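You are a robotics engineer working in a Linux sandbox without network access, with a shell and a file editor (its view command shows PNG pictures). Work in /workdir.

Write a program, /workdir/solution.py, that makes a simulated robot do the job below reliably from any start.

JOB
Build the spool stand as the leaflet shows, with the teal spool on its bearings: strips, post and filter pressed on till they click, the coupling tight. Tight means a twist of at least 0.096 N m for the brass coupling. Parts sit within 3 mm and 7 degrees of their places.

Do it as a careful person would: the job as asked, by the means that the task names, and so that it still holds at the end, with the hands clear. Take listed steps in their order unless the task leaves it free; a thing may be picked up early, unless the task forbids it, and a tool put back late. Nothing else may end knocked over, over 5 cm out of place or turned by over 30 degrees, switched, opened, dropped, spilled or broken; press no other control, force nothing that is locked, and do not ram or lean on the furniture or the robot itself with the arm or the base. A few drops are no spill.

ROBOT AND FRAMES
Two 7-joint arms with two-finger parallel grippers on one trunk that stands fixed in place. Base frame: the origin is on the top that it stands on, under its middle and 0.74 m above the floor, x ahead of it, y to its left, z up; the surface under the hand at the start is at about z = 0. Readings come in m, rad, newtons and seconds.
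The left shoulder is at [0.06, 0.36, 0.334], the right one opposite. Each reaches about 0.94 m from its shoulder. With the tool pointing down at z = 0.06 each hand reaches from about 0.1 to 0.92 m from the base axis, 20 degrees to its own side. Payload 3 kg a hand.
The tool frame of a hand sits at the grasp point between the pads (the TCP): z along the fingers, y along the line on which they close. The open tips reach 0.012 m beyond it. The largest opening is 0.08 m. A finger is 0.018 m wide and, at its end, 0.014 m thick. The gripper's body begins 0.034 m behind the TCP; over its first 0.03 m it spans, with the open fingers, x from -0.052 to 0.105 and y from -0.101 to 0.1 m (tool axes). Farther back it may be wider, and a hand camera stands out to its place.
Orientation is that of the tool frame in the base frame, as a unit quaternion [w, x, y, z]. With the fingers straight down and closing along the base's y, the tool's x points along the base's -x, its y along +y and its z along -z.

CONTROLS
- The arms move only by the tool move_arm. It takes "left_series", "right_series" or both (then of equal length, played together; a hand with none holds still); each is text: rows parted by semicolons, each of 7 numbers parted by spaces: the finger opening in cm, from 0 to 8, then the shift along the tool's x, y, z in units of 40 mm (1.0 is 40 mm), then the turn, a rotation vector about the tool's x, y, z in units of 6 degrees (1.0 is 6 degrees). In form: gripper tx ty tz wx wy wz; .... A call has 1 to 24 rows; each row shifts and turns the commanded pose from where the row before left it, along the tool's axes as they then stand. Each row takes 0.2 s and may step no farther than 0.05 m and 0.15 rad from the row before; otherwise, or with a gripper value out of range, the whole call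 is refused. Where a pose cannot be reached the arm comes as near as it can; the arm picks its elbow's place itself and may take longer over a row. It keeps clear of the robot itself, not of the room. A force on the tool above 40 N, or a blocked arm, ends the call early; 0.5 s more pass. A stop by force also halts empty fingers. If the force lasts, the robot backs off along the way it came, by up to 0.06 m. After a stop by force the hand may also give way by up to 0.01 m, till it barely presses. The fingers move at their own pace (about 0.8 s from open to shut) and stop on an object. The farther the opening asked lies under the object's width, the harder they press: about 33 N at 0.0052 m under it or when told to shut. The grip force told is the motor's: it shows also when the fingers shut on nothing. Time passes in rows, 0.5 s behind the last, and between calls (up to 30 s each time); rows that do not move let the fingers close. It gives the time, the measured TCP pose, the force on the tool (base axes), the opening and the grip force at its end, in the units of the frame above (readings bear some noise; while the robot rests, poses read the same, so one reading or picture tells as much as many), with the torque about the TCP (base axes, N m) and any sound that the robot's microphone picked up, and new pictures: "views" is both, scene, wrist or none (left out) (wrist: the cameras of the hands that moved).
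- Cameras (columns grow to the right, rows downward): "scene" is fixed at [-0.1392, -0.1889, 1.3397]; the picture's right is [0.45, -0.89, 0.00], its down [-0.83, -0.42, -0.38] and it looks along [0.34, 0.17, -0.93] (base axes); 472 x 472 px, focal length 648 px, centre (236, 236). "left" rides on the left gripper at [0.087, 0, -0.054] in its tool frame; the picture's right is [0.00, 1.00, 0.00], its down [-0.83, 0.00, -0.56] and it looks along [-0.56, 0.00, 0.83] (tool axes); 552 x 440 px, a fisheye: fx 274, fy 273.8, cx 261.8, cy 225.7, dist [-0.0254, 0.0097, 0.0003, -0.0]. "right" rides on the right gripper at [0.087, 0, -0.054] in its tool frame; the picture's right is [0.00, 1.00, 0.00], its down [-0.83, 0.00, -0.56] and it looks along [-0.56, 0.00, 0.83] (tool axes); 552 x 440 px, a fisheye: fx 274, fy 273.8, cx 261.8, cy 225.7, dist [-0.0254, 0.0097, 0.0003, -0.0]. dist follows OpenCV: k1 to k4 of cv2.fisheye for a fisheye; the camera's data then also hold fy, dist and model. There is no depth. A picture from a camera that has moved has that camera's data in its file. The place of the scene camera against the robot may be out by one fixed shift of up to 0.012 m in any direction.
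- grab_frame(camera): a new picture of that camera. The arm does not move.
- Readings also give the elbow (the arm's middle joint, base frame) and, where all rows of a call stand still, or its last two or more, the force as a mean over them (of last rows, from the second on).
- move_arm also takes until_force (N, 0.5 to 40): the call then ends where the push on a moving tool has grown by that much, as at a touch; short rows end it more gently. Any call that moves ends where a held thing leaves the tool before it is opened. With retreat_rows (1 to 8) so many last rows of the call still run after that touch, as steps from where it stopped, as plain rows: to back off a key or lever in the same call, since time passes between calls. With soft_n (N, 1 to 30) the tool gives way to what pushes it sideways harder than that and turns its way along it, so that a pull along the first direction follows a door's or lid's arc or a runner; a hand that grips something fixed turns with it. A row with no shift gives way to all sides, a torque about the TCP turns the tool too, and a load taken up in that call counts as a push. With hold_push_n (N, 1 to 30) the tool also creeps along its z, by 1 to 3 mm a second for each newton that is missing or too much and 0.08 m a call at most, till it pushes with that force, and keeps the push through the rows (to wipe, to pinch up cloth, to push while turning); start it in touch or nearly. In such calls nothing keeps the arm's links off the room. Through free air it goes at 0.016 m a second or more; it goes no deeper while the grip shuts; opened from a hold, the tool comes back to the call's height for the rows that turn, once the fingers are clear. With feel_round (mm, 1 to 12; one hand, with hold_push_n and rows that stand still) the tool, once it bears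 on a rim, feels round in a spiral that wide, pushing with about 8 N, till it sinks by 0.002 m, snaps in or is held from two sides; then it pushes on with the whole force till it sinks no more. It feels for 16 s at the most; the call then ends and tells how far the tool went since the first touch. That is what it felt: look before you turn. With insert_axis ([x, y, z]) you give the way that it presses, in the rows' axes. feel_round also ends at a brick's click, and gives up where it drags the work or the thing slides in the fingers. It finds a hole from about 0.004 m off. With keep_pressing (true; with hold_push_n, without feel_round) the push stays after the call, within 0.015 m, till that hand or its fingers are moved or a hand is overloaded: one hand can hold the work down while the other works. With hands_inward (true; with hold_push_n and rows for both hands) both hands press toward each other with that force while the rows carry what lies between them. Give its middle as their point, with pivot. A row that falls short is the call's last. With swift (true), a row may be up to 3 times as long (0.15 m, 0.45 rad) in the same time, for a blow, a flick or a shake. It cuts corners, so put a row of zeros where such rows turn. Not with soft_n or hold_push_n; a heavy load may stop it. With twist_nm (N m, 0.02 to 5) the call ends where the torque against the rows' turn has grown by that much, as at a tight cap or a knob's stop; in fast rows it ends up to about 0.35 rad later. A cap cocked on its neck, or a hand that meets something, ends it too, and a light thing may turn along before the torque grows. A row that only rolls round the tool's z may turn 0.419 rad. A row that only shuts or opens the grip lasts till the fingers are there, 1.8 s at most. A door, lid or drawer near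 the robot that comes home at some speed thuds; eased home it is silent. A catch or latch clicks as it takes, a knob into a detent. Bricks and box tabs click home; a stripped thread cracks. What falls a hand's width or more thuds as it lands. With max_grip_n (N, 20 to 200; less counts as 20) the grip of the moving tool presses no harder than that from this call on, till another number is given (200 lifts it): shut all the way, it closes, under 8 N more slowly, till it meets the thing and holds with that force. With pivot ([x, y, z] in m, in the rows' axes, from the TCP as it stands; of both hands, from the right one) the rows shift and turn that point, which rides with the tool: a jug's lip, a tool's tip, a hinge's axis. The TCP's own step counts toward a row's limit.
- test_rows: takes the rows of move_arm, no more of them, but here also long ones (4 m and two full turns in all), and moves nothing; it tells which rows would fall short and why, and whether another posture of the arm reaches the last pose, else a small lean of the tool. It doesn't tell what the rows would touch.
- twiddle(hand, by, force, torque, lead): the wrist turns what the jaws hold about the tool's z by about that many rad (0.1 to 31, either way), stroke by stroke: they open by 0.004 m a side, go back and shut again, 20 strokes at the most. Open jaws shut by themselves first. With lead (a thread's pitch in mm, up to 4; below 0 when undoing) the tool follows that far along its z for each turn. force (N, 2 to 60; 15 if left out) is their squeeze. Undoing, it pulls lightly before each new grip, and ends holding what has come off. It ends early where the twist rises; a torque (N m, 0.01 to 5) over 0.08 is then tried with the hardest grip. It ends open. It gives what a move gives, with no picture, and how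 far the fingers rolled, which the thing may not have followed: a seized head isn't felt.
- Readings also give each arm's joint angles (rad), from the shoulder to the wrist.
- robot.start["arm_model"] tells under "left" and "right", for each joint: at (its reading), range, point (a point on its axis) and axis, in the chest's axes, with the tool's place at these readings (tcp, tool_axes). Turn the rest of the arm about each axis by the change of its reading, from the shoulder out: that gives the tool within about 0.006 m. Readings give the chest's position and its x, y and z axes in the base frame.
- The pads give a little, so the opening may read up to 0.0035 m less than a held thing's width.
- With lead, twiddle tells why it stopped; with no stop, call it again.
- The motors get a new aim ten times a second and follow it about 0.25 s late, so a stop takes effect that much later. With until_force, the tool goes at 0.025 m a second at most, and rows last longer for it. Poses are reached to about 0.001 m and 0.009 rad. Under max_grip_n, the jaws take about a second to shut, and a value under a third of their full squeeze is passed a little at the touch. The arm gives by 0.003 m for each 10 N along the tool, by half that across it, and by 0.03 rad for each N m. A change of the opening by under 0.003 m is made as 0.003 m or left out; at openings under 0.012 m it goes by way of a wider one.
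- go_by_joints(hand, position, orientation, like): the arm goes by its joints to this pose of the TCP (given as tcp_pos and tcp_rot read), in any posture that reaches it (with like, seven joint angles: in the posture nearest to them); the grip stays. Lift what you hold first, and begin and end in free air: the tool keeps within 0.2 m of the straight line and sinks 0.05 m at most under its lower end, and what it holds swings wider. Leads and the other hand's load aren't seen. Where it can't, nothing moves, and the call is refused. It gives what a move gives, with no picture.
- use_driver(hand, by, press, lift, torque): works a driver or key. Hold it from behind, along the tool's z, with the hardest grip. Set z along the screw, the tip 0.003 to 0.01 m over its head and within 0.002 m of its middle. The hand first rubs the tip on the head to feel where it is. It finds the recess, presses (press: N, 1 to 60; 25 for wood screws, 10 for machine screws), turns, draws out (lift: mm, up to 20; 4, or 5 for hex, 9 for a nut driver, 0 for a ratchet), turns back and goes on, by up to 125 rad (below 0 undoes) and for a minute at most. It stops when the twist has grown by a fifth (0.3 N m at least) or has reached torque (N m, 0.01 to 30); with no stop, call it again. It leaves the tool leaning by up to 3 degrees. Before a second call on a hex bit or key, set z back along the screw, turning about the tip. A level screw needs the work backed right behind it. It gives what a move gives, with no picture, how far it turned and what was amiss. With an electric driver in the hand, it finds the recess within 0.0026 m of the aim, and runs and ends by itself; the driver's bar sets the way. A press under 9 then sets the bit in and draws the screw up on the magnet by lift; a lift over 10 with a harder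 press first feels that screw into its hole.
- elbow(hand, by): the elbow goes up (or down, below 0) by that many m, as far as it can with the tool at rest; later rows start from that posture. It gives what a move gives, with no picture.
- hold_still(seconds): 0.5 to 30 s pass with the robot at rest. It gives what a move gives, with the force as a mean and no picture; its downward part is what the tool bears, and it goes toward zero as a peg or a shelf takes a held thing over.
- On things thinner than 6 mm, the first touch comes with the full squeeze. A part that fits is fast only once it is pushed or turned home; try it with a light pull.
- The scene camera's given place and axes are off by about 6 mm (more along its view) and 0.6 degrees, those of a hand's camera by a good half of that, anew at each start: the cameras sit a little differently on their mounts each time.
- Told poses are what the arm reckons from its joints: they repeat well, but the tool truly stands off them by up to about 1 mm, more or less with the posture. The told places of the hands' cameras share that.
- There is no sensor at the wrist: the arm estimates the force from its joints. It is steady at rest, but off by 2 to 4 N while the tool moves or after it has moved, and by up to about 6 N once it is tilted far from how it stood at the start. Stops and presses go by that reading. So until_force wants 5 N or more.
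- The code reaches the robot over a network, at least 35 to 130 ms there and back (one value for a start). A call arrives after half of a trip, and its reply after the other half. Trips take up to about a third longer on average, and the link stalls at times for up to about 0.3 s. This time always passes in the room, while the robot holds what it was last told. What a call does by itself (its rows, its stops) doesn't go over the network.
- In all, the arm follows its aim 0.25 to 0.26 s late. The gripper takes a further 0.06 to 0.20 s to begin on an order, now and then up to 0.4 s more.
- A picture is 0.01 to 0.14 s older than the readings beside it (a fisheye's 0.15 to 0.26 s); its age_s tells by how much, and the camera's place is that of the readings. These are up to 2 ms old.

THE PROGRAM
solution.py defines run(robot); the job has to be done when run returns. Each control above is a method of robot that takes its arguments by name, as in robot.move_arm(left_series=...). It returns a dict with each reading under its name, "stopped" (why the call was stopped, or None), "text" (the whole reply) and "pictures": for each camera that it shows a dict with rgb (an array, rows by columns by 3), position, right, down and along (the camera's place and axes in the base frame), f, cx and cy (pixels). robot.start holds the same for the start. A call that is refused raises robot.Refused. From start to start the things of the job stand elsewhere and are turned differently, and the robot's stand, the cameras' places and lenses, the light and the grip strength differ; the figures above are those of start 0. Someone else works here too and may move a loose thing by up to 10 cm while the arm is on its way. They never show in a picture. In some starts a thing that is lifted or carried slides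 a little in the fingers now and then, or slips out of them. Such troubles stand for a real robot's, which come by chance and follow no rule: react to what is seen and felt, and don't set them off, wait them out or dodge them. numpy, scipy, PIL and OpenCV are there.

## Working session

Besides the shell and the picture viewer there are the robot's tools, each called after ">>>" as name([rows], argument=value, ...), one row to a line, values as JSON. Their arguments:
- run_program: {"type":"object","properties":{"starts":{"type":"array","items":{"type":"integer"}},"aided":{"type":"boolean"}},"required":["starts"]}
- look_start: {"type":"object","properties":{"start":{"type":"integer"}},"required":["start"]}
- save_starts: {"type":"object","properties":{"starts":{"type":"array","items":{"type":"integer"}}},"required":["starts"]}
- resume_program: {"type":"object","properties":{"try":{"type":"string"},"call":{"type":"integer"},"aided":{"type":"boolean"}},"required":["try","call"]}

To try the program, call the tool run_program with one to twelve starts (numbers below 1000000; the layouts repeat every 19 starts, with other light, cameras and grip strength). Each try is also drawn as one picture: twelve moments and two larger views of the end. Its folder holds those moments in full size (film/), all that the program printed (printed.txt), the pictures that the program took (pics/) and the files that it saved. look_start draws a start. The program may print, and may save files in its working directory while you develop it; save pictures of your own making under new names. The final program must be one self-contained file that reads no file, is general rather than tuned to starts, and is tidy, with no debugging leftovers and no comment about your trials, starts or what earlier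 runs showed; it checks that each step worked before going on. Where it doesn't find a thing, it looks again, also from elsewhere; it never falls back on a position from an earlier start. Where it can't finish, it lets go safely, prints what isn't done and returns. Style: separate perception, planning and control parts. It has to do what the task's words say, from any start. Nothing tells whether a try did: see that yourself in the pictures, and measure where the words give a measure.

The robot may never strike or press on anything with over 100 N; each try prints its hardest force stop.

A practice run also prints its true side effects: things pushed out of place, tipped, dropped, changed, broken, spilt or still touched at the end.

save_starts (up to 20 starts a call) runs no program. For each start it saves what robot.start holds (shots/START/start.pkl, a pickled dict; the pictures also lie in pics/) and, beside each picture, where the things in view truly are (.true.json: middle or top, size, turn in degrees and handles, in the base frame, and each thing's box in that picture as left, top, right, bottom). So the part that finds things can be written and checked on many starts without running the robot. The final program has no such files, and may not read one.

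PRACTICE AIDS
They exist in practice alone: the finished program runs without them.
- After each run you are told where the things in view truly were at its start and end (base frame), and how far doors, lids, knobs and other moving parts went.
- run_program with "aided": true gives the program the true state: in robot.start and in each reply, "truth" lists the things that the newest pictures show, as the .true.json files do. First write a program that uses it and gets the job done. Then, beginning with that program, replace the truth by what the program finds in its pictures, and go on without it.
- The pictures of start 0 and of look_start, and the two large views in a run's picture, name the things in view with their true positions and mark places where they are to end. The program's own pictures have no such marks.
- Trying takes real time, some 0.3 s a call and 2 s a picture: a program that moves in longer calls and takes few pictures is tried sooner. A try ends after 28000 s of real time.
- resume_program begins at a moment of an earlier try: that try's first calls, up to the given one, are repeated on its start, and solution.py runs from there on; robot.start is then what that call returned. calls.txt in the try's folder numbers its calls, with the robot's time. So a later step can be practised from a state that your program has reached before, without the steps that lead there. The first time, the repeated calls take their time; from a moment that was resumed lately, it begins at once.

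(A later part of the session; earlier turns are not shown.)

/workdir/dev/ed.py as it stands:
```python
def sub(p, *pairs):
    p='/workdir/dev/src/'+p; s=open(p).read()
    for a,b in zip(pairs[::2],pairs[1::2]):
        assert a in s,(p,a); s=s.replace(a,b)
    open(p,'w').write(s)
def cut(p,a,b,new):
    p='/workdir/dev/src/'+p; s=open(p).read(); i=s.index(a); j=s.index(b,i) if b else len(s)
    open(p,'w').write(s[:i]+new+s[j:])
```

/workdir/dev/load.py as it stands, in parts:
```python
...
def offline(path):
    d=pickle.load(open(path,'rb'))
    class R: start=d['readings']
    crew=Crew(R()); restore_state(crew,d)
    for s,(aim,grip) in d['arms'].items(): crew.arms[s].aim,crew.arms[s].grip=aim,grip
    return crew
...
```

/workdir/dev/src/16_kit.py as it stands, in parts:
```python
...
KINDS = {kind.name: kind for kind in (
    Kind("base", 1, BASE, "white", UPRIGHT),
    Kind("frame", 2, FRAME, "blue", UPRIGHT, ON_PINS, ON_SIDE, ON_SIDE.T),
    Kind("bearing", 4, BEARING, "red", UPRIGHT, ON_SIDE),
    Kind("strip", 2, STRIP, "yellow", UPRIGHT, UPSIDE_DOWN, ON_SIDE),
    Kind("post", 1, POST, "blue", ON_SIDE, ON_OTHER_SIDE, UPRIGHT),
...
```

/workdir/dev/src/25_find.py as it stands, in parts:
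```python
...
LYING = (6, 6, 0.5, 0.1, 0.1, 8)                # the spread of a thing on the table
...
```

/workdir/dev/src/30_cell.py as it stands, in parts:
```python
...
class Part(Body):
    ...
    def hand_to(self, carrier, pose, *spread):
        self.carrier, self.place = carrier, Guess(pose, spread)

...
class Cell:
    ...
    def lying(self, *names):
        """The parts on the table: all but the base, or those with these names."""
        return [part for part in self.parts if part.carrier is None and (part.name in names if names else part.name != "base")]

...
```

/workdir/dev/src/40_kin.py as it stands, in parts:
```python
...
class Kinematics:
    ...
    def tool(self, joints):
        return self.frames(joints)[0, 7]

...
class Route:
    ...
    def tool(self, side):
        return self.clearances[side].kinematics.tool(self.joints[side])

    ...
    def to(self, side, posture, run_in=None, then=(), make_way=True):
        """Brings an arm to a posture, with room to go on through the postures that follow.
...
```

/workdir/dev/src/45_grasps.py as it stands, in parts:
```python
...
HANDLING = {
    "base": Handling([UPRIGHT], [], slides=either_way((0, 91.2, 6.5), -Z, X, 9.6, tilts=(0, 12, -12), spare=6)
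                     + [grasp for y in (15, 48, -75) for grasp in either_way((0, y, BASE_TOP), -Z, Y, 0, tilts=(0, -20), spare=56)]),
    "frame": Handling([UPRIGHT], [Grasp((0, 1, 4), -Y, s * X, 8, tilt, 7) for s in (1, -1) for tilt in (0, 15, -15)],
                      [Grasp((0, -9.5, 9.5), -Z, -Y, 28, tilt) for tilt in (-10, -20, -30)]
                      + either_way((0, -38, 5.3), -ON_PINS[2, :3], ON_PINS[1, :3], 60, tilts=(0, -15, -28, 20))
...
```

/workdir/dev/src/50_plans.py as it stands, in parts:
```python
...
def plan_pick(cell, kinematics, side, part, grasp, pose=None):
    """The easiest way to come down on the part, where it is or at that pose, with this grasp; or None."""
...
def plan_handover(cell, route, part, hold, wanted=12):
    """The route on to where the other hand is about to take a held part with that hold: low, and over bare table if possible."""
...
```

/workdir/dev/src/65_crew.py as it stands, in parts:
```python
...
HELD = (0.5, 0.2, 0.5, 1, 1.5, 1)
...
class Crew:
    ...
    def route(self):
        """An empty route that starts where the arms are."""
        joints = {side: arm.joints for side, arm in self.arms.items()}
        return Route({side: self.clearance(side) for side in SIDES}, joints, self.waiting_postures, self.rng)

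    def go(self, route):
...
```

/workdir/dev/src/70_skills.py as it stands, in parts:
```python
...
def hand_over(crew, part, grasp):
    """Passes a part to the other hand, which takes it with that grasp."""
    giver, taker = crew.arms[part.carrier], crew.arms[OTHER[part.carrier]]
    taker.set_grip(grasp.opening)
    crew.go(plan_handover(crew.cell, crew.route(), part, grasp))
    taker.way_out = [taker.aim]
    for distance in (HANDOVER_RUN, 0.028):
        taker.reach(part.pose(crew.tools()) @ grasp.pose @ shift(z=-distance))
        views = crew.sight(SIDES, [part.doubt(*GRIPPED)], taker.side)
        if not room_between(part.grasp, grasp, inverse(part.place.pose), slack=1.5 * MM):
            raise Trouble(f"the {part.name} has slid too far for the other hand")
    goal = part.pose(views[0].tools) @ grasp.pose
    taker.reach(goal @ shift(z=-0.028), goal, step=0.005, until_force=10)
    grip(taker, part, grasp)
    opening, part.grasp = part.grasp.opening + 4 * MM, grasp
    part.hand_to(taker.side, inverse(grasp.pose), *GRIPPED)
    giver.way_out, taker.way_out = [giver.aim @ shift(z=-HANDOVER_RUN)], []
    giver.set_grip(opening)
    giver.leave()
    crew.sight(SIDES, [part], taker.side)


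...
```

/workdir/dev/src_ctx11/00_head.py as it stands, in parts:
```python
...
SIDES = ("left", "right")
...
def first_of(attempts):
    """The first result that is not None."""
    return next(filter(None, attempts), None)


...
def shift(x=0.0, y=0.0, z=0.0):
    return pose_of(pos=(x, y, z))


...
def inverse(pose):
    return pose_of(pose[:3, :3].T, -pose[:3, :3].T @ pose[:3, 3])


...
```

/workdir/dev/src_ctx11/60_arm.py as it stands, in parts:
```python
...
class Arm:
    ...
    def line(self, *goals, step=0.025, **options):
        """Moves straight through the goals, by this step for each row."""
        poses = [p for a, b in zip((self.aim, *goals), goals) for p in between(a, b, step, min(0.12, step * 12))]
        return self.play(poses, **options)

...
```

```bash
cd /workdir; export OMP_NUM_THREADS=1 OPENBLAS_NUM_THREADS=1; cat > /tmp/r.py <<'E'
exec(open('dev/load.py').read())
crew=offline('runs/075_start32/ck_1708.pkl'); cell=crew.cell; part=cell.lying('filter')[0]
for name in ('filter','coupling'):
    part.kind,part.name,part.shape=KINDS[name],name,KINDS[name].shape; part.hand_to(None,shift(.325,.14)@KINDS[name].rests[2],*LYING)
    for side in SIDES:
        part.hand_to(None,shift(.325,.14)@KINDS[name].rests[2],*LYING)
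        pk=plan_pick(cell,crew.kinematics,side,part,HANDLING[name].picks[-1]); r0=crew.route().to(side,pk.line.first)
        part.hand_to(pk.side,inverse(pk.grasp.pose),*HELD); part.grasp=pk.grasp; r=crew.route(); r.joints=dict(r0.joints); t=time.time()
        r=plan_handover(cell,r,part,HANDLING[name].holds[0]); print(name,side,r and [r.tool(s)[:3,2:].T.round(2).tolist() for s in SIDES],time.time()-t)
E
python3 /tmp/r.py; sed -n '/^class Route/,$p' dev/src/40_kin.py
```

```text
filter left [[[-0.22, -0.96, -0.17], [0.46, 0.12, 0.26]], [[-0.0, 0.95, -0.3], [0.46, 0.04, 0.28]]] 0.6433014869689941
filter right [[[0.06, -0.97, -0.23], [0.4, 0.09, 0.25]], [[-0.15, 0.95, -0.28], [0.4, 0.01, 0.23]]] 0.36875391006469727
coupling left None 0.19436120986938477
coupling right [[[-0.18, -0.98, -0.02], [0.44, -0.13, 0.24]], [[-0.16, 0.99, -0.05], [0.43, -0.22, 0.24]]] 0.8867487907409668
class Route:
    """Moves of the two arms, one after the other. Its methods give a route that goes on from this one, or None."""

    def __init__(self, clearances, joints, waiting_postures, rng):
        """clearances: of each arm as if the other were not there; joints: the postures in which they stand."""
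        self.clearances, self.joints, self.waiting_postures, self.rng = clearances, joints, waiting_postures, rng
        self.moves = []         # (side, postures, whether the tool goes straight to the last of them)

    def tool(self, side):
        return self.clearances[side].kinematics.tool(self.joints[side])

    def clearance(self, side, postures=None):
        """The clearance of an arm with the other where the route leaves it, or else in these postures."""
        other = OTHER[side]
        return self.clearances[side].beside(self.clearances[other], self.joints[other] if postures is None else postures)

    def through(self, side, postures, straight=False):
        longer = copy.copy(self)
        longer.joints, longer.moves = {**self.joints, side: postures[-1]}, [*self.moves, (side, postures, straight)]
        return longer

    def risen(self, side):
        """Lifts a hand that is low straight up, as far as that is free."""
        height = self.tool(side)[2, 3]
        run = plan_run(self.clearance(side), self.joints[side], (0, 0, CRUISING - height))[1:] if height < CRUISING - 0.03 else []
        return self.through(side, run, True) if run else self

    def retired(self, side, suits):
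        """Takes an arm to an easy waiting posture that suits."""
        route = self.risen(side)
        clearance, joints, options = route.clearance(side), route.joints[side], self.waiting_postures[side]
        options = options[clearance.kinematics.keeps_in(clearance.air, options)]
        options = options[np.argsort(clearance.kinematics.strain(options) + np.linalg.norm(options - joints, axis=1))]
        for posture in itertools.islice((option for option in options if suits(option) and clearance.of(option).min() > 0.03), 5):
            path = plan_path(clearance, joints, posture, self.rng, 120)
            if path:
                return route.through(side, path)
        return None

    def out_of_the_way(self, side, postures, wanted):
        """Takes this arm away from where the other one is going to be in these postures."""
        later, other = self.clearance(side, postures), self.clearances[OTHER[side]].kinematics
        crossed = (other.frames(postures)[:, 7, 1, 3] - self.tool(side)[1, 3]) * other.shoulder[1] < 0
        if later.from_other_arm(self.joints[side])[0] > wanted and not crossed.any():
            return self
        return self.retired(side, lambda posture: later.from_other_arm(posture)[0] > wanted)

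    def cleared_for(self, side, goal, then):
        """Has the other arm make way for this one to go to the goal and on; if they hem each other in, this one gives way first."""
        route, other = self, OTHER[side]
        for wanted in (0.05, 0.03, 0.012):
            path = plan_path(self.clearances[side], route.joints[side], goal, self.rng)
            cleared = path and route.out_of_the_way(other, [*along([route.joints[side], *path]), *then], wanted)
            if cleared or not path:
                return cleared
            route = route.out_of_the_way(side, [route.joints[other]], 0.065) or route
        return None

    def to(self, side, posture, run_in=None, then=(), make_way=True):
        """Brings an arm to a posture, with room to go on through the postures that follow.

        The last stretch is straight: it comes from that shift away, or else from above.
        """
        goal = self.clearances[side].kinematics.tool(posture)
        run_in = (0, 0, max(CRUISING - goal[2, 3], 0)) if run_in is None else run_in
        route = self.risen(side) if np.linalg.norm((goal - self.tool(side))[:2, 3]) > 0.13 else self
        if make_way:
            route = route.cleared_for(side, plan_run(self.clearances[side], posture, run_in)[-1], [posture, *then[::-2]])
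        clearance = route and route.clearance(side)
        if not route or clearance.from_other_arm(posture)[0] < -8 * MM:
            return None
        *run, before = plan_run(clearance, posture, run_in)
        for wanted in (0.025, 0.012):
            path = plan_path(clearance, route.joints[side], before, self.rng, wanted=wanted)
            if path:
                return route.through(side, path).through(side, run[::-1], True) if run else route.through(side, path)
        return None

    def gathered(self, *goals):
        """Brings both arms to postures near each other, if it can be done in the order given; a goal is (side, posture, run_in)."""
        for first, second in itertools.permutations(goals):
            route = self.to(*first)
            route = route and route.to(*second, make_way=False)
            if route:
                return route
        return None
```

```bash
cd /workdir; export OMP_NUM_THREADS=1 OPENBLAS_NUM_THREADS=1; cat > /tmp/e.py <<'E'
exec(open('dev/ed.py').read())
sub('70_skills.py','crew.go(plan_handover(crew.cell, crew.route(), part, grasp))','crew.go(first_of(plan_handover(crew.cell, crew.route(), part, grasp) for _ in range(3)))')
E
python3 /tmp/e.py; python3 dev/build.py dev/harness.py dev/x_drop.py; sed -n '955,960p' runs/075_start33/calls.txt | cut -c1-100; grep -n "CHECKPOINT 0957" -B3 runs/075_start33/log.txt | cut -c1-100
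```

```text
955 1305.1 s move_arm
956 1306.2 s hold_still
957 1306.4 s grab_frame
958 1310.9 s go_by_joints
959 1312.4 s move_arm
960 1313.5 s hold_still
934-[955]   t=1305.1 move l [321.6  15.8  84.5] F [-0.7  0.2  2. ] w40.4 g0   
935-[957]    revise base [  -0.34    6.96    0.03] r[ 0.03 -0.02  2.36]
936-[957] >> do_step ('strip', 1)
937:[957] CHECKPOINT 0957
938-[957] TROUBLE there is no way to the strip's place @ make_room:2539<take:2550<fetch:2574<do_step
939-[957] >> back_off
940:[957] CHECKPOINT 0957
```

>>> resume_program(try="075_start33", call=957, aided=true)

```text
start 33: the program ran to its end; ended at 2513 s after 771 calls; force stops 0; side effects: none; picture: runs/076_start33/film.png
truly, at the start (base frame, m): white stand base middle [0.368, -0.011, 0.007], turned 100.0 degrees; blue side frame middle [0.192, -0.069, 0.012], turned -64.0 degrees; blue side frame middle [0.229, 0.292, 0.012], turned -174.0 degrees; ball bearing middle [0.247, -0.189, 0.015], turned -87.0 degrees; ball bearing middle [0.289, -0.187, 0.015], turned -87.0 degrees; ball bearing middle [0.331, -0.185, 0.015], turned -87.0 degrees; ball bearing middle [0.373, -0.183, 0.015], turned -87.0 degrees; teal filament spool middle [0.319, -0.277, 0.084], turned 4.0 degrees; yellow cover strip middle [0.337, 0.14, 0.005], turned -68.0 degrees; yellow cover strip middle [0.414, 0.142, 0.005], turned -90.0 degrees; blue guide post middle [0.388, 0.297, 0.01], turned -167.0 degrees; brass coupling middle [0.457, 0.312, 0.009], turned 132.0 degrees; pink dust filter middle [0.204, 0.129, 0.011], turned 121.0 degrees; blue radio module middle [0.425, -0.395, 0.007], turned -90.0 degrees; leaflet middle [0.622, -0.037, 0.133], turned -90.0 degrees; green motor driver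 middle [0.365, -0.395, 0.011], turned -90.0 degrees
truly, at the end (base frame, m): white stand base middle [0.338, 0.025, 0.007], turned 85.0 degrees; blue side frame middle [0.366, 0.048, 0.027], turned 175.0 degrees; blue side frame middle [0.361, -0.002, 0.027], turned -5.0 degrees; teal filament spool middle [0.364, 0.023, 0.116], turned 175.0 degrees; yellow cover strip middle [0.367, 0.06, 0.037], turned 175.0 degrees; yellow cover strip middle [0.36, -0.014, 0.037], turned 175.0 degrees; blue guide post middle [0.262, 0.032, 0.042], turned 84.0 degrees; pink dust filter middle [0.262, 0.032, 0.101], turned -39.0 degrees; leaflet middle [0.634, -0.62, 0.133], turned -90.0 degrees; blue radio module middle [0.425, -0.395, 0.007], turned -90.0 degrees; green motor driver middle [0.415, -0.45, 0.011], turned -90.0 degrees
inject strip
Trouble: the right hand is shut and empty.
Trouble: the filter lies the other way round.
inject filter
Trouble: the left hand is shut and empty.
done 12 calls 1728
```

```bash
cd /workdir && wc -l dev/src/* && ls runs | tail -12 && cat dev/build.py && cat dev/x_drop.py | head -60 && cat dev/brief.sh
```

```text
   172 dev/src/00_head.py
    27 dev/src/10_hand.py
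    87 dev/src/15_shapes.py
    73 dev/src/16_kit.py
   281 dev/src/20_fit.py
   147 dev/src/25_find.py
   256 dev/src/30_cell.py
   458 dev/src/40_kin.py
   158 dev/src/45_grasps.py
   387 dev/src/50_plans.py
   128 dev/src/60_arm.py
    92 dev/src/65_crew.py
    86 dev/src/68_survey.py
   235 dev/src/70_skills.py
   292 dev/src/75_fitting.py
    89 dev/src/80_task.py
  2968 total
073_start22
073_start23
073_start28
074_start23
074_start24
074_start25
074_start27
075_start29
075_start30
075_start32
075_start33
076_start33
import sys,glob
src=''.join(open(f).read() for f in sorted(glob.glob('/workdir/dev/src/*.py')))
for f in sys.argv[1:]: src+='\n'+open(f).read()
open('/workdir/solution.py','w').write(src.rstrip()+'\n')
# ---- inject drops ----
MAX_TROUBLES = 40
DROP_P = 0.16; DROP_KINDS = ('frame', 'bearing', 'strip', 'post', 'coupling', 'filter')
_drng = np.random.default_rng(int(time.time())); DROPPED = set()
_call2 = Link.call
def _dropping(self, name, **kw):
    crew = CREW[0]
    part = crew and hasattr(crew, 'cell') and name == 'go_by_joints' and crew.cell.held_by(kw['hand'])
    if part and part.name in DROP_KINDS and crew.cell.next_step() not in DROPPED and crew.arms[kw['hand']].grip == 0 and _drng.random() < DROP_P:
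        arm = crew.arms[kw['hand']]; way = np.array(kw['position']) - arm.pose[:3, 3]; way[2] = max(way[2], 0)
        if arm.pose[2, 3] > 0.1 and (arm.pose[2, 3] > 0.16 or np.linalg.norm(way) < 0.1):
            DROPPED.add(crew.cell.next_step()); way = way * min(1, 0.1 / np.linalg.norm(way))
            log('INJECT drop', part.name, np.round(arm.pose[:3, 3], 3), np.round(way, 3)); print('inject', part.name)
            wide = min(arm.opening + 0.02, 0.08)
            arm.play([shift(*way * k / 4) @ arm.aim for k in range(1, 5)], [wide] * 4)
            arm.set_grip(0)
            raise Trouble('injected but not empty')
    return _call2(self, name, **kw)
Link.call = _dropping
#!/bin/bash
# brief.sh start.. : the main events of the newest run of each start
for s in "$@"; do d=$(ls -d /workdir/runs/*_start$s | tail -1); echo "== $d"
grep -E 'TROUBLE|LOSE|REFUSED|END|Error|thud|crack|>> (nudge|put_back)|NOTE' $d/log.txt | sed 's/  */ /g' | cut -c1-230; done
```

```bash
cd /workdir && python3 dev/build.py dev/harness.py && cat dev/src/00_head.py dev/src/10_hand.py dev/src/15_shapes.py dev/src/16_kit.py
```

```text
"""Builds the spool stand of the leaflet with two arms.

The file has four parts: geometry and the shapes of the kit, perception, planning, and control.
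Lengths are in metres, angles in radians, and poses are 4 x 4 matrices in the base frame.
"""
import contextlib
import copy
import functools
import itertools
import re

import cv2
import numpy as np
from scipy import ndimage
from scipy.spatial import ConvexHull
from scipy.spatial.transform import Rotation

MM = 0.001
DEG = np.pi / 180
SIDES = ("left", "right")
OTHER = {"left": "right", "right": "left"}


class Trouble(Exception):
    """A step did not work out; the text tells what was seen or felt."""


def first_of(attempts):
    """The first result that is not None."""
    return next(filter(None, attempts), None)


# ======================================================================================
# Geometry
# ======================================================================================

def pose_of(rot=np.eye(3), pos=(0, 0, 0)):
    pose = np.eye(4)
    pose[:3, :3], pose[:3, 3] = rot, pos
    return pose


def shift(x=0.0, y=0.0, z=0.0):
    return pose_of(pos=(x, y, z))


def turn(x=0.0, y=0.0, z=0.0):
    """The rotation with this rotation vector."""
    return pose_of(cv2.Rodrigues(np.array([x, y, z], float))[0])


def from_axes(y, z, pos=(0, 0, 0)):
    """The pose with this z axis whose y axis is as near to the given one as can be."""
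    z = unit(z)
    x = unit(np.cross(y, z))
    return pose_of(np.stack([x, np.cross(z, x), z], 1), pos)


def inverse(pose):
    return pose_of(pose[:3, :3].T, -pose[:3, :3].T @ pose[:3, 3])


def apply(pose, points):
    return np.asarray(points, float) @ pose[:3, :3].T + pose[:3, 3]


def unit(vectors):
    vectors = np.asarray(vectors, float)
    return vectors / (np.linalg.norm(vectors, axis=-1, keepdims=True) + 1e-12)


def rotvec(rot):
    return Rotation.from_matrix(rot[:3, :3]).as_rotvec()


def yaw_of(pose):
    return np.arctan2(pose[1, 0], pose[0, 0])


def apart(a, b):
    """Distance and angle between two poses."""
    return np.linalg.norm(a[:3, 3] - b[:3, 3]), np.linalg.norm(rotvec(a[:3, :3].T @ b[:3, :3]))


def blend(a, b, share):
    """The pose that share of the way from a to b."""
    rot = a @ turn(*share * rotvec(a[:3, :3].T @ b[:3, :3]))
    return pose_of(rot[:3, :3], a[:3, 3] + share * (b[:3, 3] - a[:3, 3]))


def between(a, b, step, angle_step):
    """Poses on the straight way from a (left out) to b, no farther apart than the steps."""
    distance, angle = apart(a, b)
    count = max(1, int(np.ceil(max(distance / step, angle / angle_step))))
    return [blend(a, b, (k + 1) / count) for k in range(count)]


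class Boxes:
    """A set of oriented boxes."""

    def __init__(self, poses=(), halves=()):
        self.poses = np.array(poses, float).reshape(-1, 4, 4)
        self.halves = np.array(halves, float).reshape(-1, 3)

    @staticmethod
    def spans(*spans):
        """Boxes from (x0, x1, y0, y1, z0, z1) in millimetres."""
        spans = np.array(spans, float).reshape(-1, 3, 2) * MM
        return Boxes([shift(*s.mean(1)) for s in spans], np.abs(spans[..., 1] - spans[..., 0]) / 2)

    def __add__(self, other):
        return Boxes(np.concatenate([self.poses, other.poses]), np.concatenate([self.halves, other.halves]))

    def __len__(self):
        return len(self.halves)

    def moved(self, pose):
        return Boxes(pose @ self.poses, self.halves)

    def grown(self, margin):
        return Boxes(self.poses, self.halves + margin)

    def distances(self, points):
        """Signed distance of each point to each box."""
        rots = self.poses[:, :3, :3]
        local = points @ rots.transpose(1, 0, 2).reshape(3, -1)
        local = local.reshape(*points.shape[:-1], -1, 3) - np.einsum("bi,bij->bj", self.poses[:, :3, 3], rots)
        over = np.abs(local) - self.halves
        x, y, z = over[..., 0], over[..., 1], over[..., 2]
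        outside = np.sqrt(np.maximum(x, 0) ** 2 + np.maximum(y, 0) ** 2 + np.maximum(z, 0) ** 2)
        return outside + np.minimum(np.maximum(np.maximum(x, y), z), 0)

    def gaps(self, other):
        """The gap between each of these boxes and each of the others."""
        a, b = np.indices((len(self), len(other))).reshape(2, -1)
        return box_gaps(self.poses[a], self.halves[a], other.poses[b], other.halves[b]).reshape(len(self), len(other))

    def near(self, points, distance):
        """Those of the boxes that may come within this distance of the box round the points."""
        points = points.reshape(-1, 3)
        low, high = points.min(0) - distance, points.max(0) + distance
        extents = np.einsum("bij,bj->bi", np.abs(self.poses[:, :3, :3]), self.halves)
        keep = ((self.poses[:, :3, 3] + extents > low) & (self.poses[:, :3, 3] - extents < high)).all(1)
        return Boxes(self.poses[keep], self.halves[keep])

    def hide(self, eye, points):
        """Which of the points lie behind a box as seen from the eye."""
        rots = self.poses[:, :3, :3]
        origin = np.einsum("bi,bij->bj", eye - self.poses[:, :3, 3], rots)
        rays = np.einsum("ni,bij->nbj", points - eye, rots) + 1e-12
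        one, two = (-self.halves - origin) / rays, (self.halves - origin) / rays
        enter, leave = np.minimum(one, two).max(-1), np.maximum(one, two).min(-1)
        return ((enter < leave) & (enter > 0) & (enter < 1)).any(-1)


def box_gaps(poses_a, halves_a, poses_b, halves_b):
    """For pairs of boxes, the widest gap along a separating axis (below zero: they overlap)."""
    rot_a = poses_a[:, :3, :3]
    c = rot_a.transpose(0, 2, 1) @ poses_b[:, :3, :3]
    t = np.einsum("ni,nij->nj", poses_b[:, :3, 3] - poses_a[:, :3, 3], rot_a)
    m = np.abs(c)
    face_a = np.abs(t) - halves_a - np.einsum("nij,nj->ni", m, halves_b)
    face_b = np.abs(np.einsum("ni,nij->nj", t, c)) - halves_b - np.einsum("nij,ni->nj", m, halves_a)
    i, k = [1, 2, 0], [2, 0, 1]
    edge = (np.abs(t[:, k, None] * c[:, i] - t[:, i, None] * c[:, k])
            - halves_a[:, i, None] * m[:, k] - halves_a[:, k, None] * m[:, i]
            - halves_b[:, None, i] * m[:, :, k] - halves_b[:, None, k] * m[:, :, i])
    length = np.sqrt(np.maximum(1 - c * c, 1e-9))
    edge = np.where(length > 0.05, edge / length, -np.inf)
    return np.maximum(np.maximum(face_a.max(1), face_b.max(1)), edge.max((1, 2)))


# ======================================================================================
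# Shapes of the hand and of the kit
# ======================================================================================

TIP = 0.012             # how far the fingers reach beyond the TCP
LENS = from_axes((-0.8262, 0, -0.5634), (-0.5634, 0, 0.8262), (0.087, 0, -0.054))   # camera in the tool frame
DOWN = turn(y=np.pi)    # fingers down, camera towards the robot

GRIPPER = Boxes.spans((-20, 20, -102, 102, -60, -34), (-23, 23, -102, 102, -100, -60), (-31, 31, -55, 55, -104, -55))
CAMERA = Boxes.spans((-22, 22, -10, 24, -26, 1)).moved(LENS) + Boxes.spans((25, 85, -12, 12, -125, -85))
PALM = GRIPPER + CAMERA + Boxes.spans((-52.5, 0, -18, 18, -100, -46))


def finger_boxes(opening):
    half = opening / 2 / MM
    return Boxes.spans(*[span for s in (1, -1) for span in (
        (-9, 9, s * half, s * (half + 14.5), -9, 12), (-10.5, 10.5, s * half, s * (half + 26), -34, -9))])


WRIST = Boxes.spans((-48, 48, -48, 48, -260, -100))


def finger_shadows(opening):
    """What the fingers hide, with a little to spare."""
    return finger_boxes(opening).grown(0.5 * MM)


# For each colour, the weights of red, green and blue whose sum is high on it and low on its surroundings.
KEYS = {"blue": (-0.6, -0.4, 1), "yellow": (0.5, 0.5, -1), "pink": (1, -0.8, -0.2), "brass": (0.8, 0.2, -1),
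        "red": (1, -0.6, -0.4), "teal": (-1, 0.6, 0.4), "white": (0.4, 0.35, 0.25), "black": (-0.4, -0.35, -0.25)}
COLOURS = list(KEYS)


def ring(radius, x=0.0, y=0.0, corners=28):
    angles = np.arange(corners) * 2 * np.pi / corners
    return np.c_[x + radius * np.cos(angles), y + radius * np.sin(angles)]


def oblong(x0, x1, y0, y1, radius=0.0):
    """A rectangle with round corners, anticlockwise."""
    angles = np.linspace(0, np.pi / 2, 7 if radius else 1)
    centres = [(x1 - radius, y1 - radius), (x0 + radius, y1 - radius), (x0 + radius, y0 + radius), (x1 - radius, y0 + radius)]
    return np.array([(x + radius * np.cos(a + k * np.pi / 2), y + radius * np.sin(a + k * np.pi / 2))
                     for k, (x, y) in enumerate(centres) for a in angles])


def layers(*pairs):
    """The corners of outlines at their heights: outline, z, outline, z, ..."""
    return np.vstack([np.c_[outline, np.full(len(outline), z)] for outline, z in zip(pairs[::2], pairs[1::2])])


def prism(outline, z0, z1):
    return layers(outline, z0, outline, z1)


class Shape:
    """A thing as convex pieces, with points on its edges for the camera and boxes for the planner."""

    def __init__(self, pieces, boxes, marks=(), spacing=2.5):
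        """pieces: (corners, colour or None); marks: (outline with its colour to the left, its z, how it is turned, colour); in mm."""
        self.boxes = boxes
        self.planes, self.piece_colours, samples = [], [], []
        for corners, colour in pieces:
            hull = ConvexHull(corners)
            self.planes.append(np.unique(hull.equations.round(5), axis=0) * (1, 1, 1, MM))
            self.piece_colours.append(COLOURS.index(colour) if colour else -1)
            for face, slot in itertools.product(range(len(hull.simplices)) if colour else (), range(3)):
                other = hull.neighbors[face, slot]
                one, two = hull.equations[[face, other], :3]
                if face < other and one @ two < 0.9999:
                    a, b = corners[np.delete(hull.simplices[face], slot)]
                    samples += [(*p, *unit(b - a), *one, *two, COLOURS.index(colour), 0) for p in self.along(a, b, spacing)]
        for outline, z, attitude, colour in marks:
            corners, facing = apply(attitude, layers(outline, z)), attitude[:3, 2]
            for a, b in zip(corners, np.roll(corners, -1, 0)):
                outward = np.cross(unit(b - a), facing)
                samples += [(*p, *unit(b - a), *facing, *outward, COLOURS.index(colour), 1) for p in self.along(a, b, spacing)]
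        samples = np.array(samples)
        self.points, self.tangents = samples[:, :3] * MM, samples[:, 3:6]
        self.faces, self.others = samples[:, 6:9], samples[:, 9:12]
        self.colours, self.is_mark = samples[:, 12].astype(int), samples[:, 13] > 0
        self.corners = np.vstack([corners for corners, _ in pieces]) * MM
        self.middle = (self.corners.min(0) + self.corners.max(0)) / 2
        self.core = pieces[0][0].mean(0) * MM       # the middle of the main piece
        self.radius = np.linalg.norm(self.corners - self.middle, axis=1).max()

    @staticmethod
    def along(a, b, spacing):
        count = max(1, int(np.linalg.norm(b - a) / spacing))
        return a + (np.arange(count)[:, None] + 0.5) / count * (b - a)

    def edges_seen_from(self, eye):
        """The points on the outline and on the marks that face the eye, with their outward directions."""
        rays = unit(eye - self.points)
        one, two = (rays * self.faces).sum(1), (rays * self.others).sum(1)
        flattest = np.where(self.colours == COLOURS.index("red"), 0.3, 0.12)     # a bearing's seal is sunk
        index = np.nonzero(np.where(self.is_mark, one > flattest, one * two < 0))[0]
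        across = unit(np.cross(self.tangents[index], rays[index]))
        side = self.others[index] + self.faces[index] * ~self.is_mark[index, None]
        return index, across * np.sign((across * side).sum(1))[:, None]

    def hits(self, eye, points):
        """Where the ray from the eye through each point enters each piece (1 at the point, infinite for a miss)."""
        out = np.full((len(points), len(self.planes)), np.inf)
        rays = points - eye
        near = np.linalg.norm(np.cross(unit(rays), self.middle - eye), axis=1) < self.radius
        for index, planes in enumerate(self.planes if near.any() else ()):
            slopes = rays[near] @ planes[:, :3].T + 1e-15
            at = -(planes[:, :3] @ eye + planes[:, 3]) / slopes
            enter, leave = np.where(slopes < 0, at, -np.inf).max(1), np.where(slopes > 0, at, np.inf).min(1)
            out[near, index] = np.where((enter < leave) & (enter > 0), enter, np.inf)
        return out


# The kit, in millimetres. The base's origin is under its middle, with y towards its nose. A frame's origin is on
# its back between the pins, with y towards its top edge; a strip's is on its face with the holes. The other parts
# have z along their axis, from the end that goes on first.
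BASE_TOP, SLOT_X, SLOT_Y, SOCKET_Y = 14.0, 16.5, -26.0, 76.0
PIN_X, PIN_TOP, PIN_HEIGHT, PLATE, RIB_TOP = 45.2, 23.8, 38.3, 8.0, 18.0
POST_TOP = 67.8
UPRIGHT, UPSIDE_DOWN, ON_SIDE, ON_OTHER_SIDE = np.eye(4), turn(x=np.pi), turn(x=np.pi / 2), turn(y=np.pi / 2)
ON_PINS = turn(x=153.7 * DEG)       # a frame that lies on the tips of its pins and the edge of its tab

BASE_OUTLINE = np.array([(42, -96), (50, -88), (50, 44), (24, 96), (-24, 96), (-50, 44), (-50, -88), (-42, -96)], float)
BASE_HOLES = [oblong(x - 4.4, x + 4.4, SLOT_Y - 30.4, SLOT_Y + 30.4) for x in (SLOT_X, -SLOT_X)]
BASE_HOLES.append(oblong(-13.4, 13.4, SOCKET_Y - 10.4, SOCKET_Y + 10.4))
BASE = Shape([(prism(BASE_OUTLINE, 0, BASE_TOP), None)], Boxes.spans((-50, 50, -96, 62, 0, 14), (-38, 38, 62, 96, 0, 14)),
             [(outline, BASE_TOP, UPRIGHT, "white") for outline in [BASE_OUTLINE] + [hole[::-1] for hole in BASE_HOLES]], 3.0)

FRAME = Shape([(prism(oblong(-59, 59, -23.5, 13.5, 11.5), 0, PLATE), "blue"), (prism(oblong(-30, 30, -35, -20), 0, PLATE), "blue"),
               (prism(oblong(-14.4, 14.4, -13.5, -5.9), 4, RIB_TOP), "blue")]
              + [(layers(ring(3.8, x), 4, ring(3.8, x), 22.2, ring(3.1, x), PIN_TOP), "blue") for x in (PIN_X, -PIN_X)]
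              + [(prism(ring(5.3, x), 4, 9.5), "blue") for x in (PIN_X, -PIN_X)],
              Boxes.spans((-59, 59, -23.5, 13.5, 0, 8), (-30, 30, -35, -23, 0, 8), (-14, 14, -13.5, -5.5, 8, 18),
                          (41.5, 49.5, -4, 4, 8, 24), (-49.5, -41.5, -4, 4, 8, 24)))

STRIP = Shape([(prism(np.vstack([ring(14, 45), ring(14, -45)]), 0, 9), "yellow")], Boxes.spans((-59, 59, -14, 14, 0, 9)),
              [(ring(3.7, x)[::-1], 0, UPSIDE_DOWN, "yellow") for x in (PIN_X, -PIN_X)])

SEAL = [(outline, 3.5, face, "red") for outline in (ring(8.7), ring(5.9, corners=20)[::-1]) for face in (UPRIGHT, UPSIDE_DOWN)]
BEARING = Shape([(prism(ring(11), -3.5, 3.5), None)], Boxes.spans((-11, 11, -11, 11, -3.5, 3.5)), SEAL)

POST = Shape([(prism(oblong(-13, 13, -10, 10), 0, POST_TOP), "blue"), (layers(ring(4), 60, ring(4), 75.5, ring(3), 77), "blue")],
             Boxes.spans((-13, 13, -10, 10, 0, POST_TOP), (-4, 4, -4, 4, POST_TOP, 77)),
             [(oblong(-7, 7, 30.6, 59.5)[::-1], 10, turn(z=yaw) @ ON_SIDE, "blue") for yaw in (0, np.pi)], 2.0)

COUPLING = Shape([(prism(ring(9 / np.cos(np.pi / 6), corners=6), 0, 12), "brass"), (prism(ring(7.5), 6, 16), "brass"),
                  (prism(ring(4), 10, 23), "black")], Boxes.spans((-10.4, 10.4, -9, 9, 0, 16), (-4, 4, -4, 4, 16, 23)), spacing=1.2)

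FILTER = Shape([(layers(ring(11), 0, ring(11), 22, ring(5), 28), "pink")], Boxes.spans((-11, 11, -11, 11, 0, 28)),
               [(ring(4.8, corners=20)[::-1], 0, UPSIDE_DOWN, "pink")], 1.8)

SPOOL = Shape([(prism(ring(80, corners=72), z, z + 3), "black") for z in (-28, 25)] + [(prism(ring(62, corners=48), -25, 25), "teal")],
              Boxes([turn(z=k * np.pi / 6) for k in range(6)], [(0.08, 0.0215, 0.028)] * 6), spacing=6.0)

LEAFLET_SLOPE = np.arcsin(265 / 297)
LEAFLET = Shape([(prism(oblong(-210, 210, 0, 297), -1, 0), None)], Boxes.spans((-210, 210, 0, 297, -200, 2)),
                [(oblong(-210, 210, 0, 297), 0, UPRIGHT, "white")], 8.0)


class Kind:
    """A sort of part: how many the kit has, its shape and colour, and the ways in which it can lie (the usual one first)."""

    def __init__(self, name, count, shape, colour, *attitudes):
        self.name, self.count, self.shape, self.colour, self.attitudes = name, count, shape, colour, attitudes
        self.rests = [self.resting(attitude) for attitude in attitudes]

    def resting(self, attitude):
        """The pose in which it lies so on the table, with its middle over the origin."""
        corners = apply(attitude, self.shape.corners)
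        low, high = corners.min(0), corners.max(0)
        return shift(*-(low + high)[:2] / 2, -low[2]) @ attitude


KINDS = {kind.name: kind for kind in (
    Kind("base", 1, BASE, "white", UPRIGHT),
    Kind("frame", 2, FRAME, "blue", UPRIGHT, ON_PINS, ON_SIDE, ON_SIDE.T),
    Kind("bearing", 4, BEARING, "red", UPRIGHT, ON_SIDE),
    Kind("strip", 2, STRIP, "yellow", UPRIGHT, UPSIDE_DOWN, ON_SIDE),
    Kind("post", 1, POST, "blue", ON_SIDE, ON_OTHER_SIDE, UPRIGHT),
    Kind("coupling", 1, COUPLING, "brass", ON_SIDE, UPRIGHT, UPSIDE_DOWN),
    Kind("filter", 1, FILTER, "pink", ON_SIDE, UPRIGHT, UPSIDE_DOWN),
    Kind("spool", 1, SPOOL, "teal", ON_SIDE))}
KINDS["bearing"].rests.insert(0, shift(z=0.0145))
KINDS["spool"].rests.insert(0, shift(z=0.004) @ KINDS["spool"].rests[0])
```

>>> run_program(starts=[34,35,37,19], aided=true)

```text
start 34: the program ran to its end; ended at 1689 s after 1193 calls; force stops 0; side effects: none; picture: runs/077_start34/film.png
truly, at the start (base frame, m): white stand base middle [0.246, 0.004, 0.007], turned 96.0 degrees; blue side frame middle [0.435, -0.091, 0.012], turned -44.0 degrees; blue side frame middle [0.308, 0.157, 0.012], turned -87.0 degrees; ball bearing middle [0.189, -0.129, 0.015], turned -73.0 degrees; ball bearing middle [0.229, -0.117, 0.015], turned -73.0 degrees; ball bearing middle [0.27, -0.105, 0.015], turned -73.0 degrees; ball bearing middle [0.31, -0.093, 0.015], turned -73.0 degrees; teal filament spool middle [0.333, -0.261, 0.084], turned -10.0 degrees; yellow cover strip middle [0.381, 0.131, 0.005], turned -88.0 degrees; yellow cover strip middle [0.467, 0.1, 0.005], turned -76.0 degrees; blue guide post middle [0.238, 0.302, 0.01], turned -96.0 degrees; brass coupling middle [0.461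, 0.241, 0.009], turned 46.0 degrees; pink dust filter middle [0.23, 0.144, 0.011], turned 8.0 degrees; leaflet middle [0.62, -0.055, 0.133], turned -91.0 degrees; blue radio module middle [0.425, -0.395, 0.007], turned -90.0 degrees; grey spool chock middle [0.333, -0.261, 0.011], turned -100.0 degrees
truly, at the end (base frame, m): white stand base middle [0.247, 0.001, 0.007], turned 96.0 degrees; blue side frame middle [0.276, -0.021, 0.027], turned 6.0 degrees; blue side frame middle [0.271, 0.029, 0.027], turned -174.0 degrees; teal filament spool middle [0.273, 0.003, 0.116], turned -174.0 degrees; yellow cover strip middle [0.27, 0.041, 0.037], turned -174.0 degrees; yellow cover strip middle [0.277, -0.032, 0.037], turned -174.0 degrees; blue guide post middle [0.172, -0.007, 0.042], turned -84.0 degrees; pink dust filter middle [0.172, -0.007, 0.101], turned 106.0 degrees; leaflet middle [0.62, -0.055, 0.133], turned -91.0 degrees
Trouble: the right hand is shut and empty.
Trouble: the post is not where it should be.
done 12 calls 1193

start 35: the program ran to its end; ended at 1546 s after 1158 calls; force stops 0; side effects: none; picture: runs/077_start35/film.png
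truly, at the start (base frame, m): white stand base middle [0.352, -0.026, 0.007], turned 84.0 degrees; blue side frame middle [0.378, 0.378, 0.012], turned -152.0 degrees; blue side frame middle [0.188, 0.149, 0.012], turned -72.0 degrees; ball bearing middle [0.337, -0.188, 0.015], turned -60.0 degrees; ball bearing middle [0.374, -0.167, 0.015], turned -60.0 degrees; ball bearing middle [0.41, -0.147, 0.015], turned -60.0 degrees; ball bearing middle [0.447, -0.126, 0.015], turned -60.0 degrees; teal filament spool middle [0.338, -0.278, 0.084], turned -9.0 degrees; yellow cover strip middle [0.428, 0.141, 0.005], turned -102.0 degrees; yellow cover strip middle [0.483, 0.15, 0.005], turned -90.0 degrees; blue guide post middle [0.297, 0.158, 0.01], turned -113.0 degrees; brass coupling middle [0.462, 0.294, 0.009], turned 77.0 degrees; pink dust filter middle [0.511, 0.327, 0.011], turned -37.0 degrees; leaflet middle [0.615, -0.025, 0.133], turned -91.0 degrees; grey bearing holder middle [0.392, -0.157, 0.008], turned -60.0 degrees; grey spool chock middle [0.338, -0.278, 0.011], turned -99.0 degrees
truly, at the end (base frame, m): white stand base middle [0.343, -0.024, 0.007], turned 82.0 degrees; blue side frame middle [0.365, -0.053, 0.027], turned -8.0 degrees; blue side frame middle [0.372, -0.003, 0.027], turned 172.0 degrees; ball bearing middle [0.328, 0.007, 0.037], turned 154.0 degrees; teal filament spool middle [0.369, -0.028, 0.116], turned 172.0 degrees; yellow cover strip middle [0.374, 0.009, 0.037], turned 172.0 degrees; yellow cover strip middle [0.364, -0.064, 0.037], turned -8.0 degrees; blue guide post middle [0.268, -0.014, 0.042], turned -97.0 degrees; pink dust filter middle [0.268, -0.014, 0.101], turned 81.0 degrees; grey spool chock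 middle [0.338, -0.278, 0.011], turned -99.0 degrees; blue radio module middle [0.425, -0.395, 0.007], turned -90.0 degrees; green motor driver middle [0.365, -0.395, 0.011], turned -90.0 degrees; grey bearing holder middle [0.392, -0.157, 0.008], turned -60.0 degrees; purple motor driver middle [0.315, -0.395, 0.011], turned -90.0 degrees; green motor driver middle [0.415, -0.45, 0.011], turned -90.0 degrees; purple motor driver middle [0.365, -0.45, 0.011], turned -90.0 degrees
Trouble: the bearing is not where it should be.
done 12 calls 1158

start 37: the program ran to its end; ended at 1479 s after 1075 calls; force stops 0; side effects: none; picture: runs/077_start37/film.png
truly, at the start (base frame, m): white stand base middle [0.37, -0.053, 0.007], turned -92.0 degrees; blue side frame middle [0.182, 0.064, 0.012], turned 106.0 degrees; blue side frame middle [0.359, 0.179, 0.012], turned 83.0 degrees; ball bearing middle [0.368, -0.167, 0.015], turned -85.0 degrees; ball bearing middle [0.41, -0.163, 0.015], turned -85.0 degrees; ball bearing middle [0.452, -0.159, 0.015], turned -85.0 degrees; ball bearing middle [0.494, -0.156, 0.015], turned -85.0 degrees; teal filament spool middle [0.432, -0.3, 0.084], turned 12.0 degrees; yellow cover strip middle [0.436, 0.198, 0.005], turned -91.0 degrees; yellow cover strip middle [0.484, 0.119, 0.005], turned -87.0 degrees; blue guide post middle [0.351, 0.3, 0.01], turned -11.0 degrees; brass coupling middle [0.491, 0.304, 0.009], turned 77.0 degrees; pink dust filter middle [0.327, 0.053, 0.011], turned -67.0 degrees; leaflet middle [0.628, 0.017, 0.133], turned -89.0 degrees; grey spool chock middle [0.432, -0.3, 0.011], turned -78.0 degrees; blue radio module middle [0.425, -0.395, 0.007], turned -90.0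 degrees
truly, at the end (base frame, m): white stand base middle [0.373, -0.054, 0.007], turned -95.0 degrees; blue side frame middle [0.349, -0.027, 0.027], turned 175.0 degrees; blue side frame middle [0.345, -0.077, 0.027], turned -5.0 degrees; teal filament spool middle [0.347, -0.05, 0.116], turned -5.0 degrees; yellow cover strip middle [0.344, -0.088, 0.037], turned -5.0 degrees; yellow cover strip middle [0.35, -0.015, 0.037], turned -5.0 degrees; blue guide post middle [0.449, -0.061, 0.042], turned -95.0 degrees; brass coupling middle [0.449, -0.061, 0.083], turned 115.0 degrees; pink dust filter middle [0.449, -0.061, 0.101], turned -5.0 degrees; green motor driver middle [0.415, -0.45, 0.011], turned -90.0 degrees; purple motor driver middle [0.365, -0.45, 0.011], turned -90.0 degrees; green motor driver middle [0.365, -0.395, 0.011], turned -90.0 degrees; blue radio module middle [0.425, -0.395, 0.007], turned -90.0 degrees; green motor driver middle [0.315, -0.45, 0.011], turned -90.0 degrees; purple motor driver middle [0.315, -0.395, 0.011], turned -90.0 degrees; grey spool chock middle [0.432, -0.3, 0.011], turned -78.0 degrees
done 12 calls 1075

start 19: the program ran to its end; ended at 1558 s after 1113 calls; force stops 0; side effects: none; picture: runs/077_start19/film.png
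truly, at the start (base frame, m): white stand base middle [0.216, 0.11, 0.007], turned -178.0 degrees; blue side frame middle [0.482, 0.282, 0.012], turned 23.0 degrees; blue side frame middle [0.389, -0.002, 0.012], turned -16.0 degrees; ball bearing middle [0.36, -0.197, 0.015], turned -96.0 degrees; ball bearing middle [0.402, -0.201, 0.015], turned -96.0 degrees; ball bearing middle [0.444, -0.206, 0.015], turned -96.0 degrees; teal filament spool middle [0.448, -0.287, 0.084], turned -10.0 degrees; yellow cover strip middle [0.425, 0.133, 0.005], turned -100.0 degrees; yellow cover strip middle [0.483, 0.15, 0.005], turned -90.0 degrees; blue guide post middle [0.332, 0.191, 0.01], turned -45.0 degrees; pink dust filter middle [0.118, 0.177, 0.011], turned -51.0 degrees; leaflet middle [0.618, 0.005, 0.133], turned -92.0 degrees; grey spool chock middle [0.448, -0.287, 0.011], turned -100.0 degrees; grey bearing holder middle [0.381, -0.199, 0.008], turned -96.0 degrees; green motor driver middle [0.415, -0.45, 0.011], turned -90.0 degrees; purple motor driver middle [0.365, -0.45, 0.011], turned -90.0 degrees
truly, at the end (base frame, m): white stand base middle [0.28, -0.043, 0.007], turned -165.0 degrees; blue side frame middle [0.298, -0.012, 0.027], turned 105.0 degrees; blue side frame middle [0.249, -0.024, 0.027], turned -75.0 degrees; ball bearing middle [0.257, -0.069, 0.037], turned -77.0 degrees; ball bearing middle [0.312, -0.055, 0.037], turned -75.0 degrees; teal filament spool middle [0.273, -0.018, 0.116], turned -75.0 degrees; yellow cover strip middle [0.238, -0.027, 0.037], turned -75.0 degrees; yellow cover strip middle [0.309, -0.009, 0.037], turned -75.0 degrees; blue guide post middle [0.299, -0.116, 0.042], turned 15.0 degrees; brass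 coupling middle [0.299, -0.116, 0.083], turned 105.0 degrees; pink dust filter middle [0.299, -0.116, 0.101], turned 155.0 degrees; leaflet middle [0.618, 0.005, 0.133], turned -92.0 degrees; grey bearing holder middle [0.381, -0.199, 0.008], turned -96.0 degrees; grey spool chock middle [0.448, -0.287, 0.011], turned -100.0 degrees; blue radio module middle [0.425, -0.395, 0.007], turned -90.0 degrees
done 12 calls 1113
```

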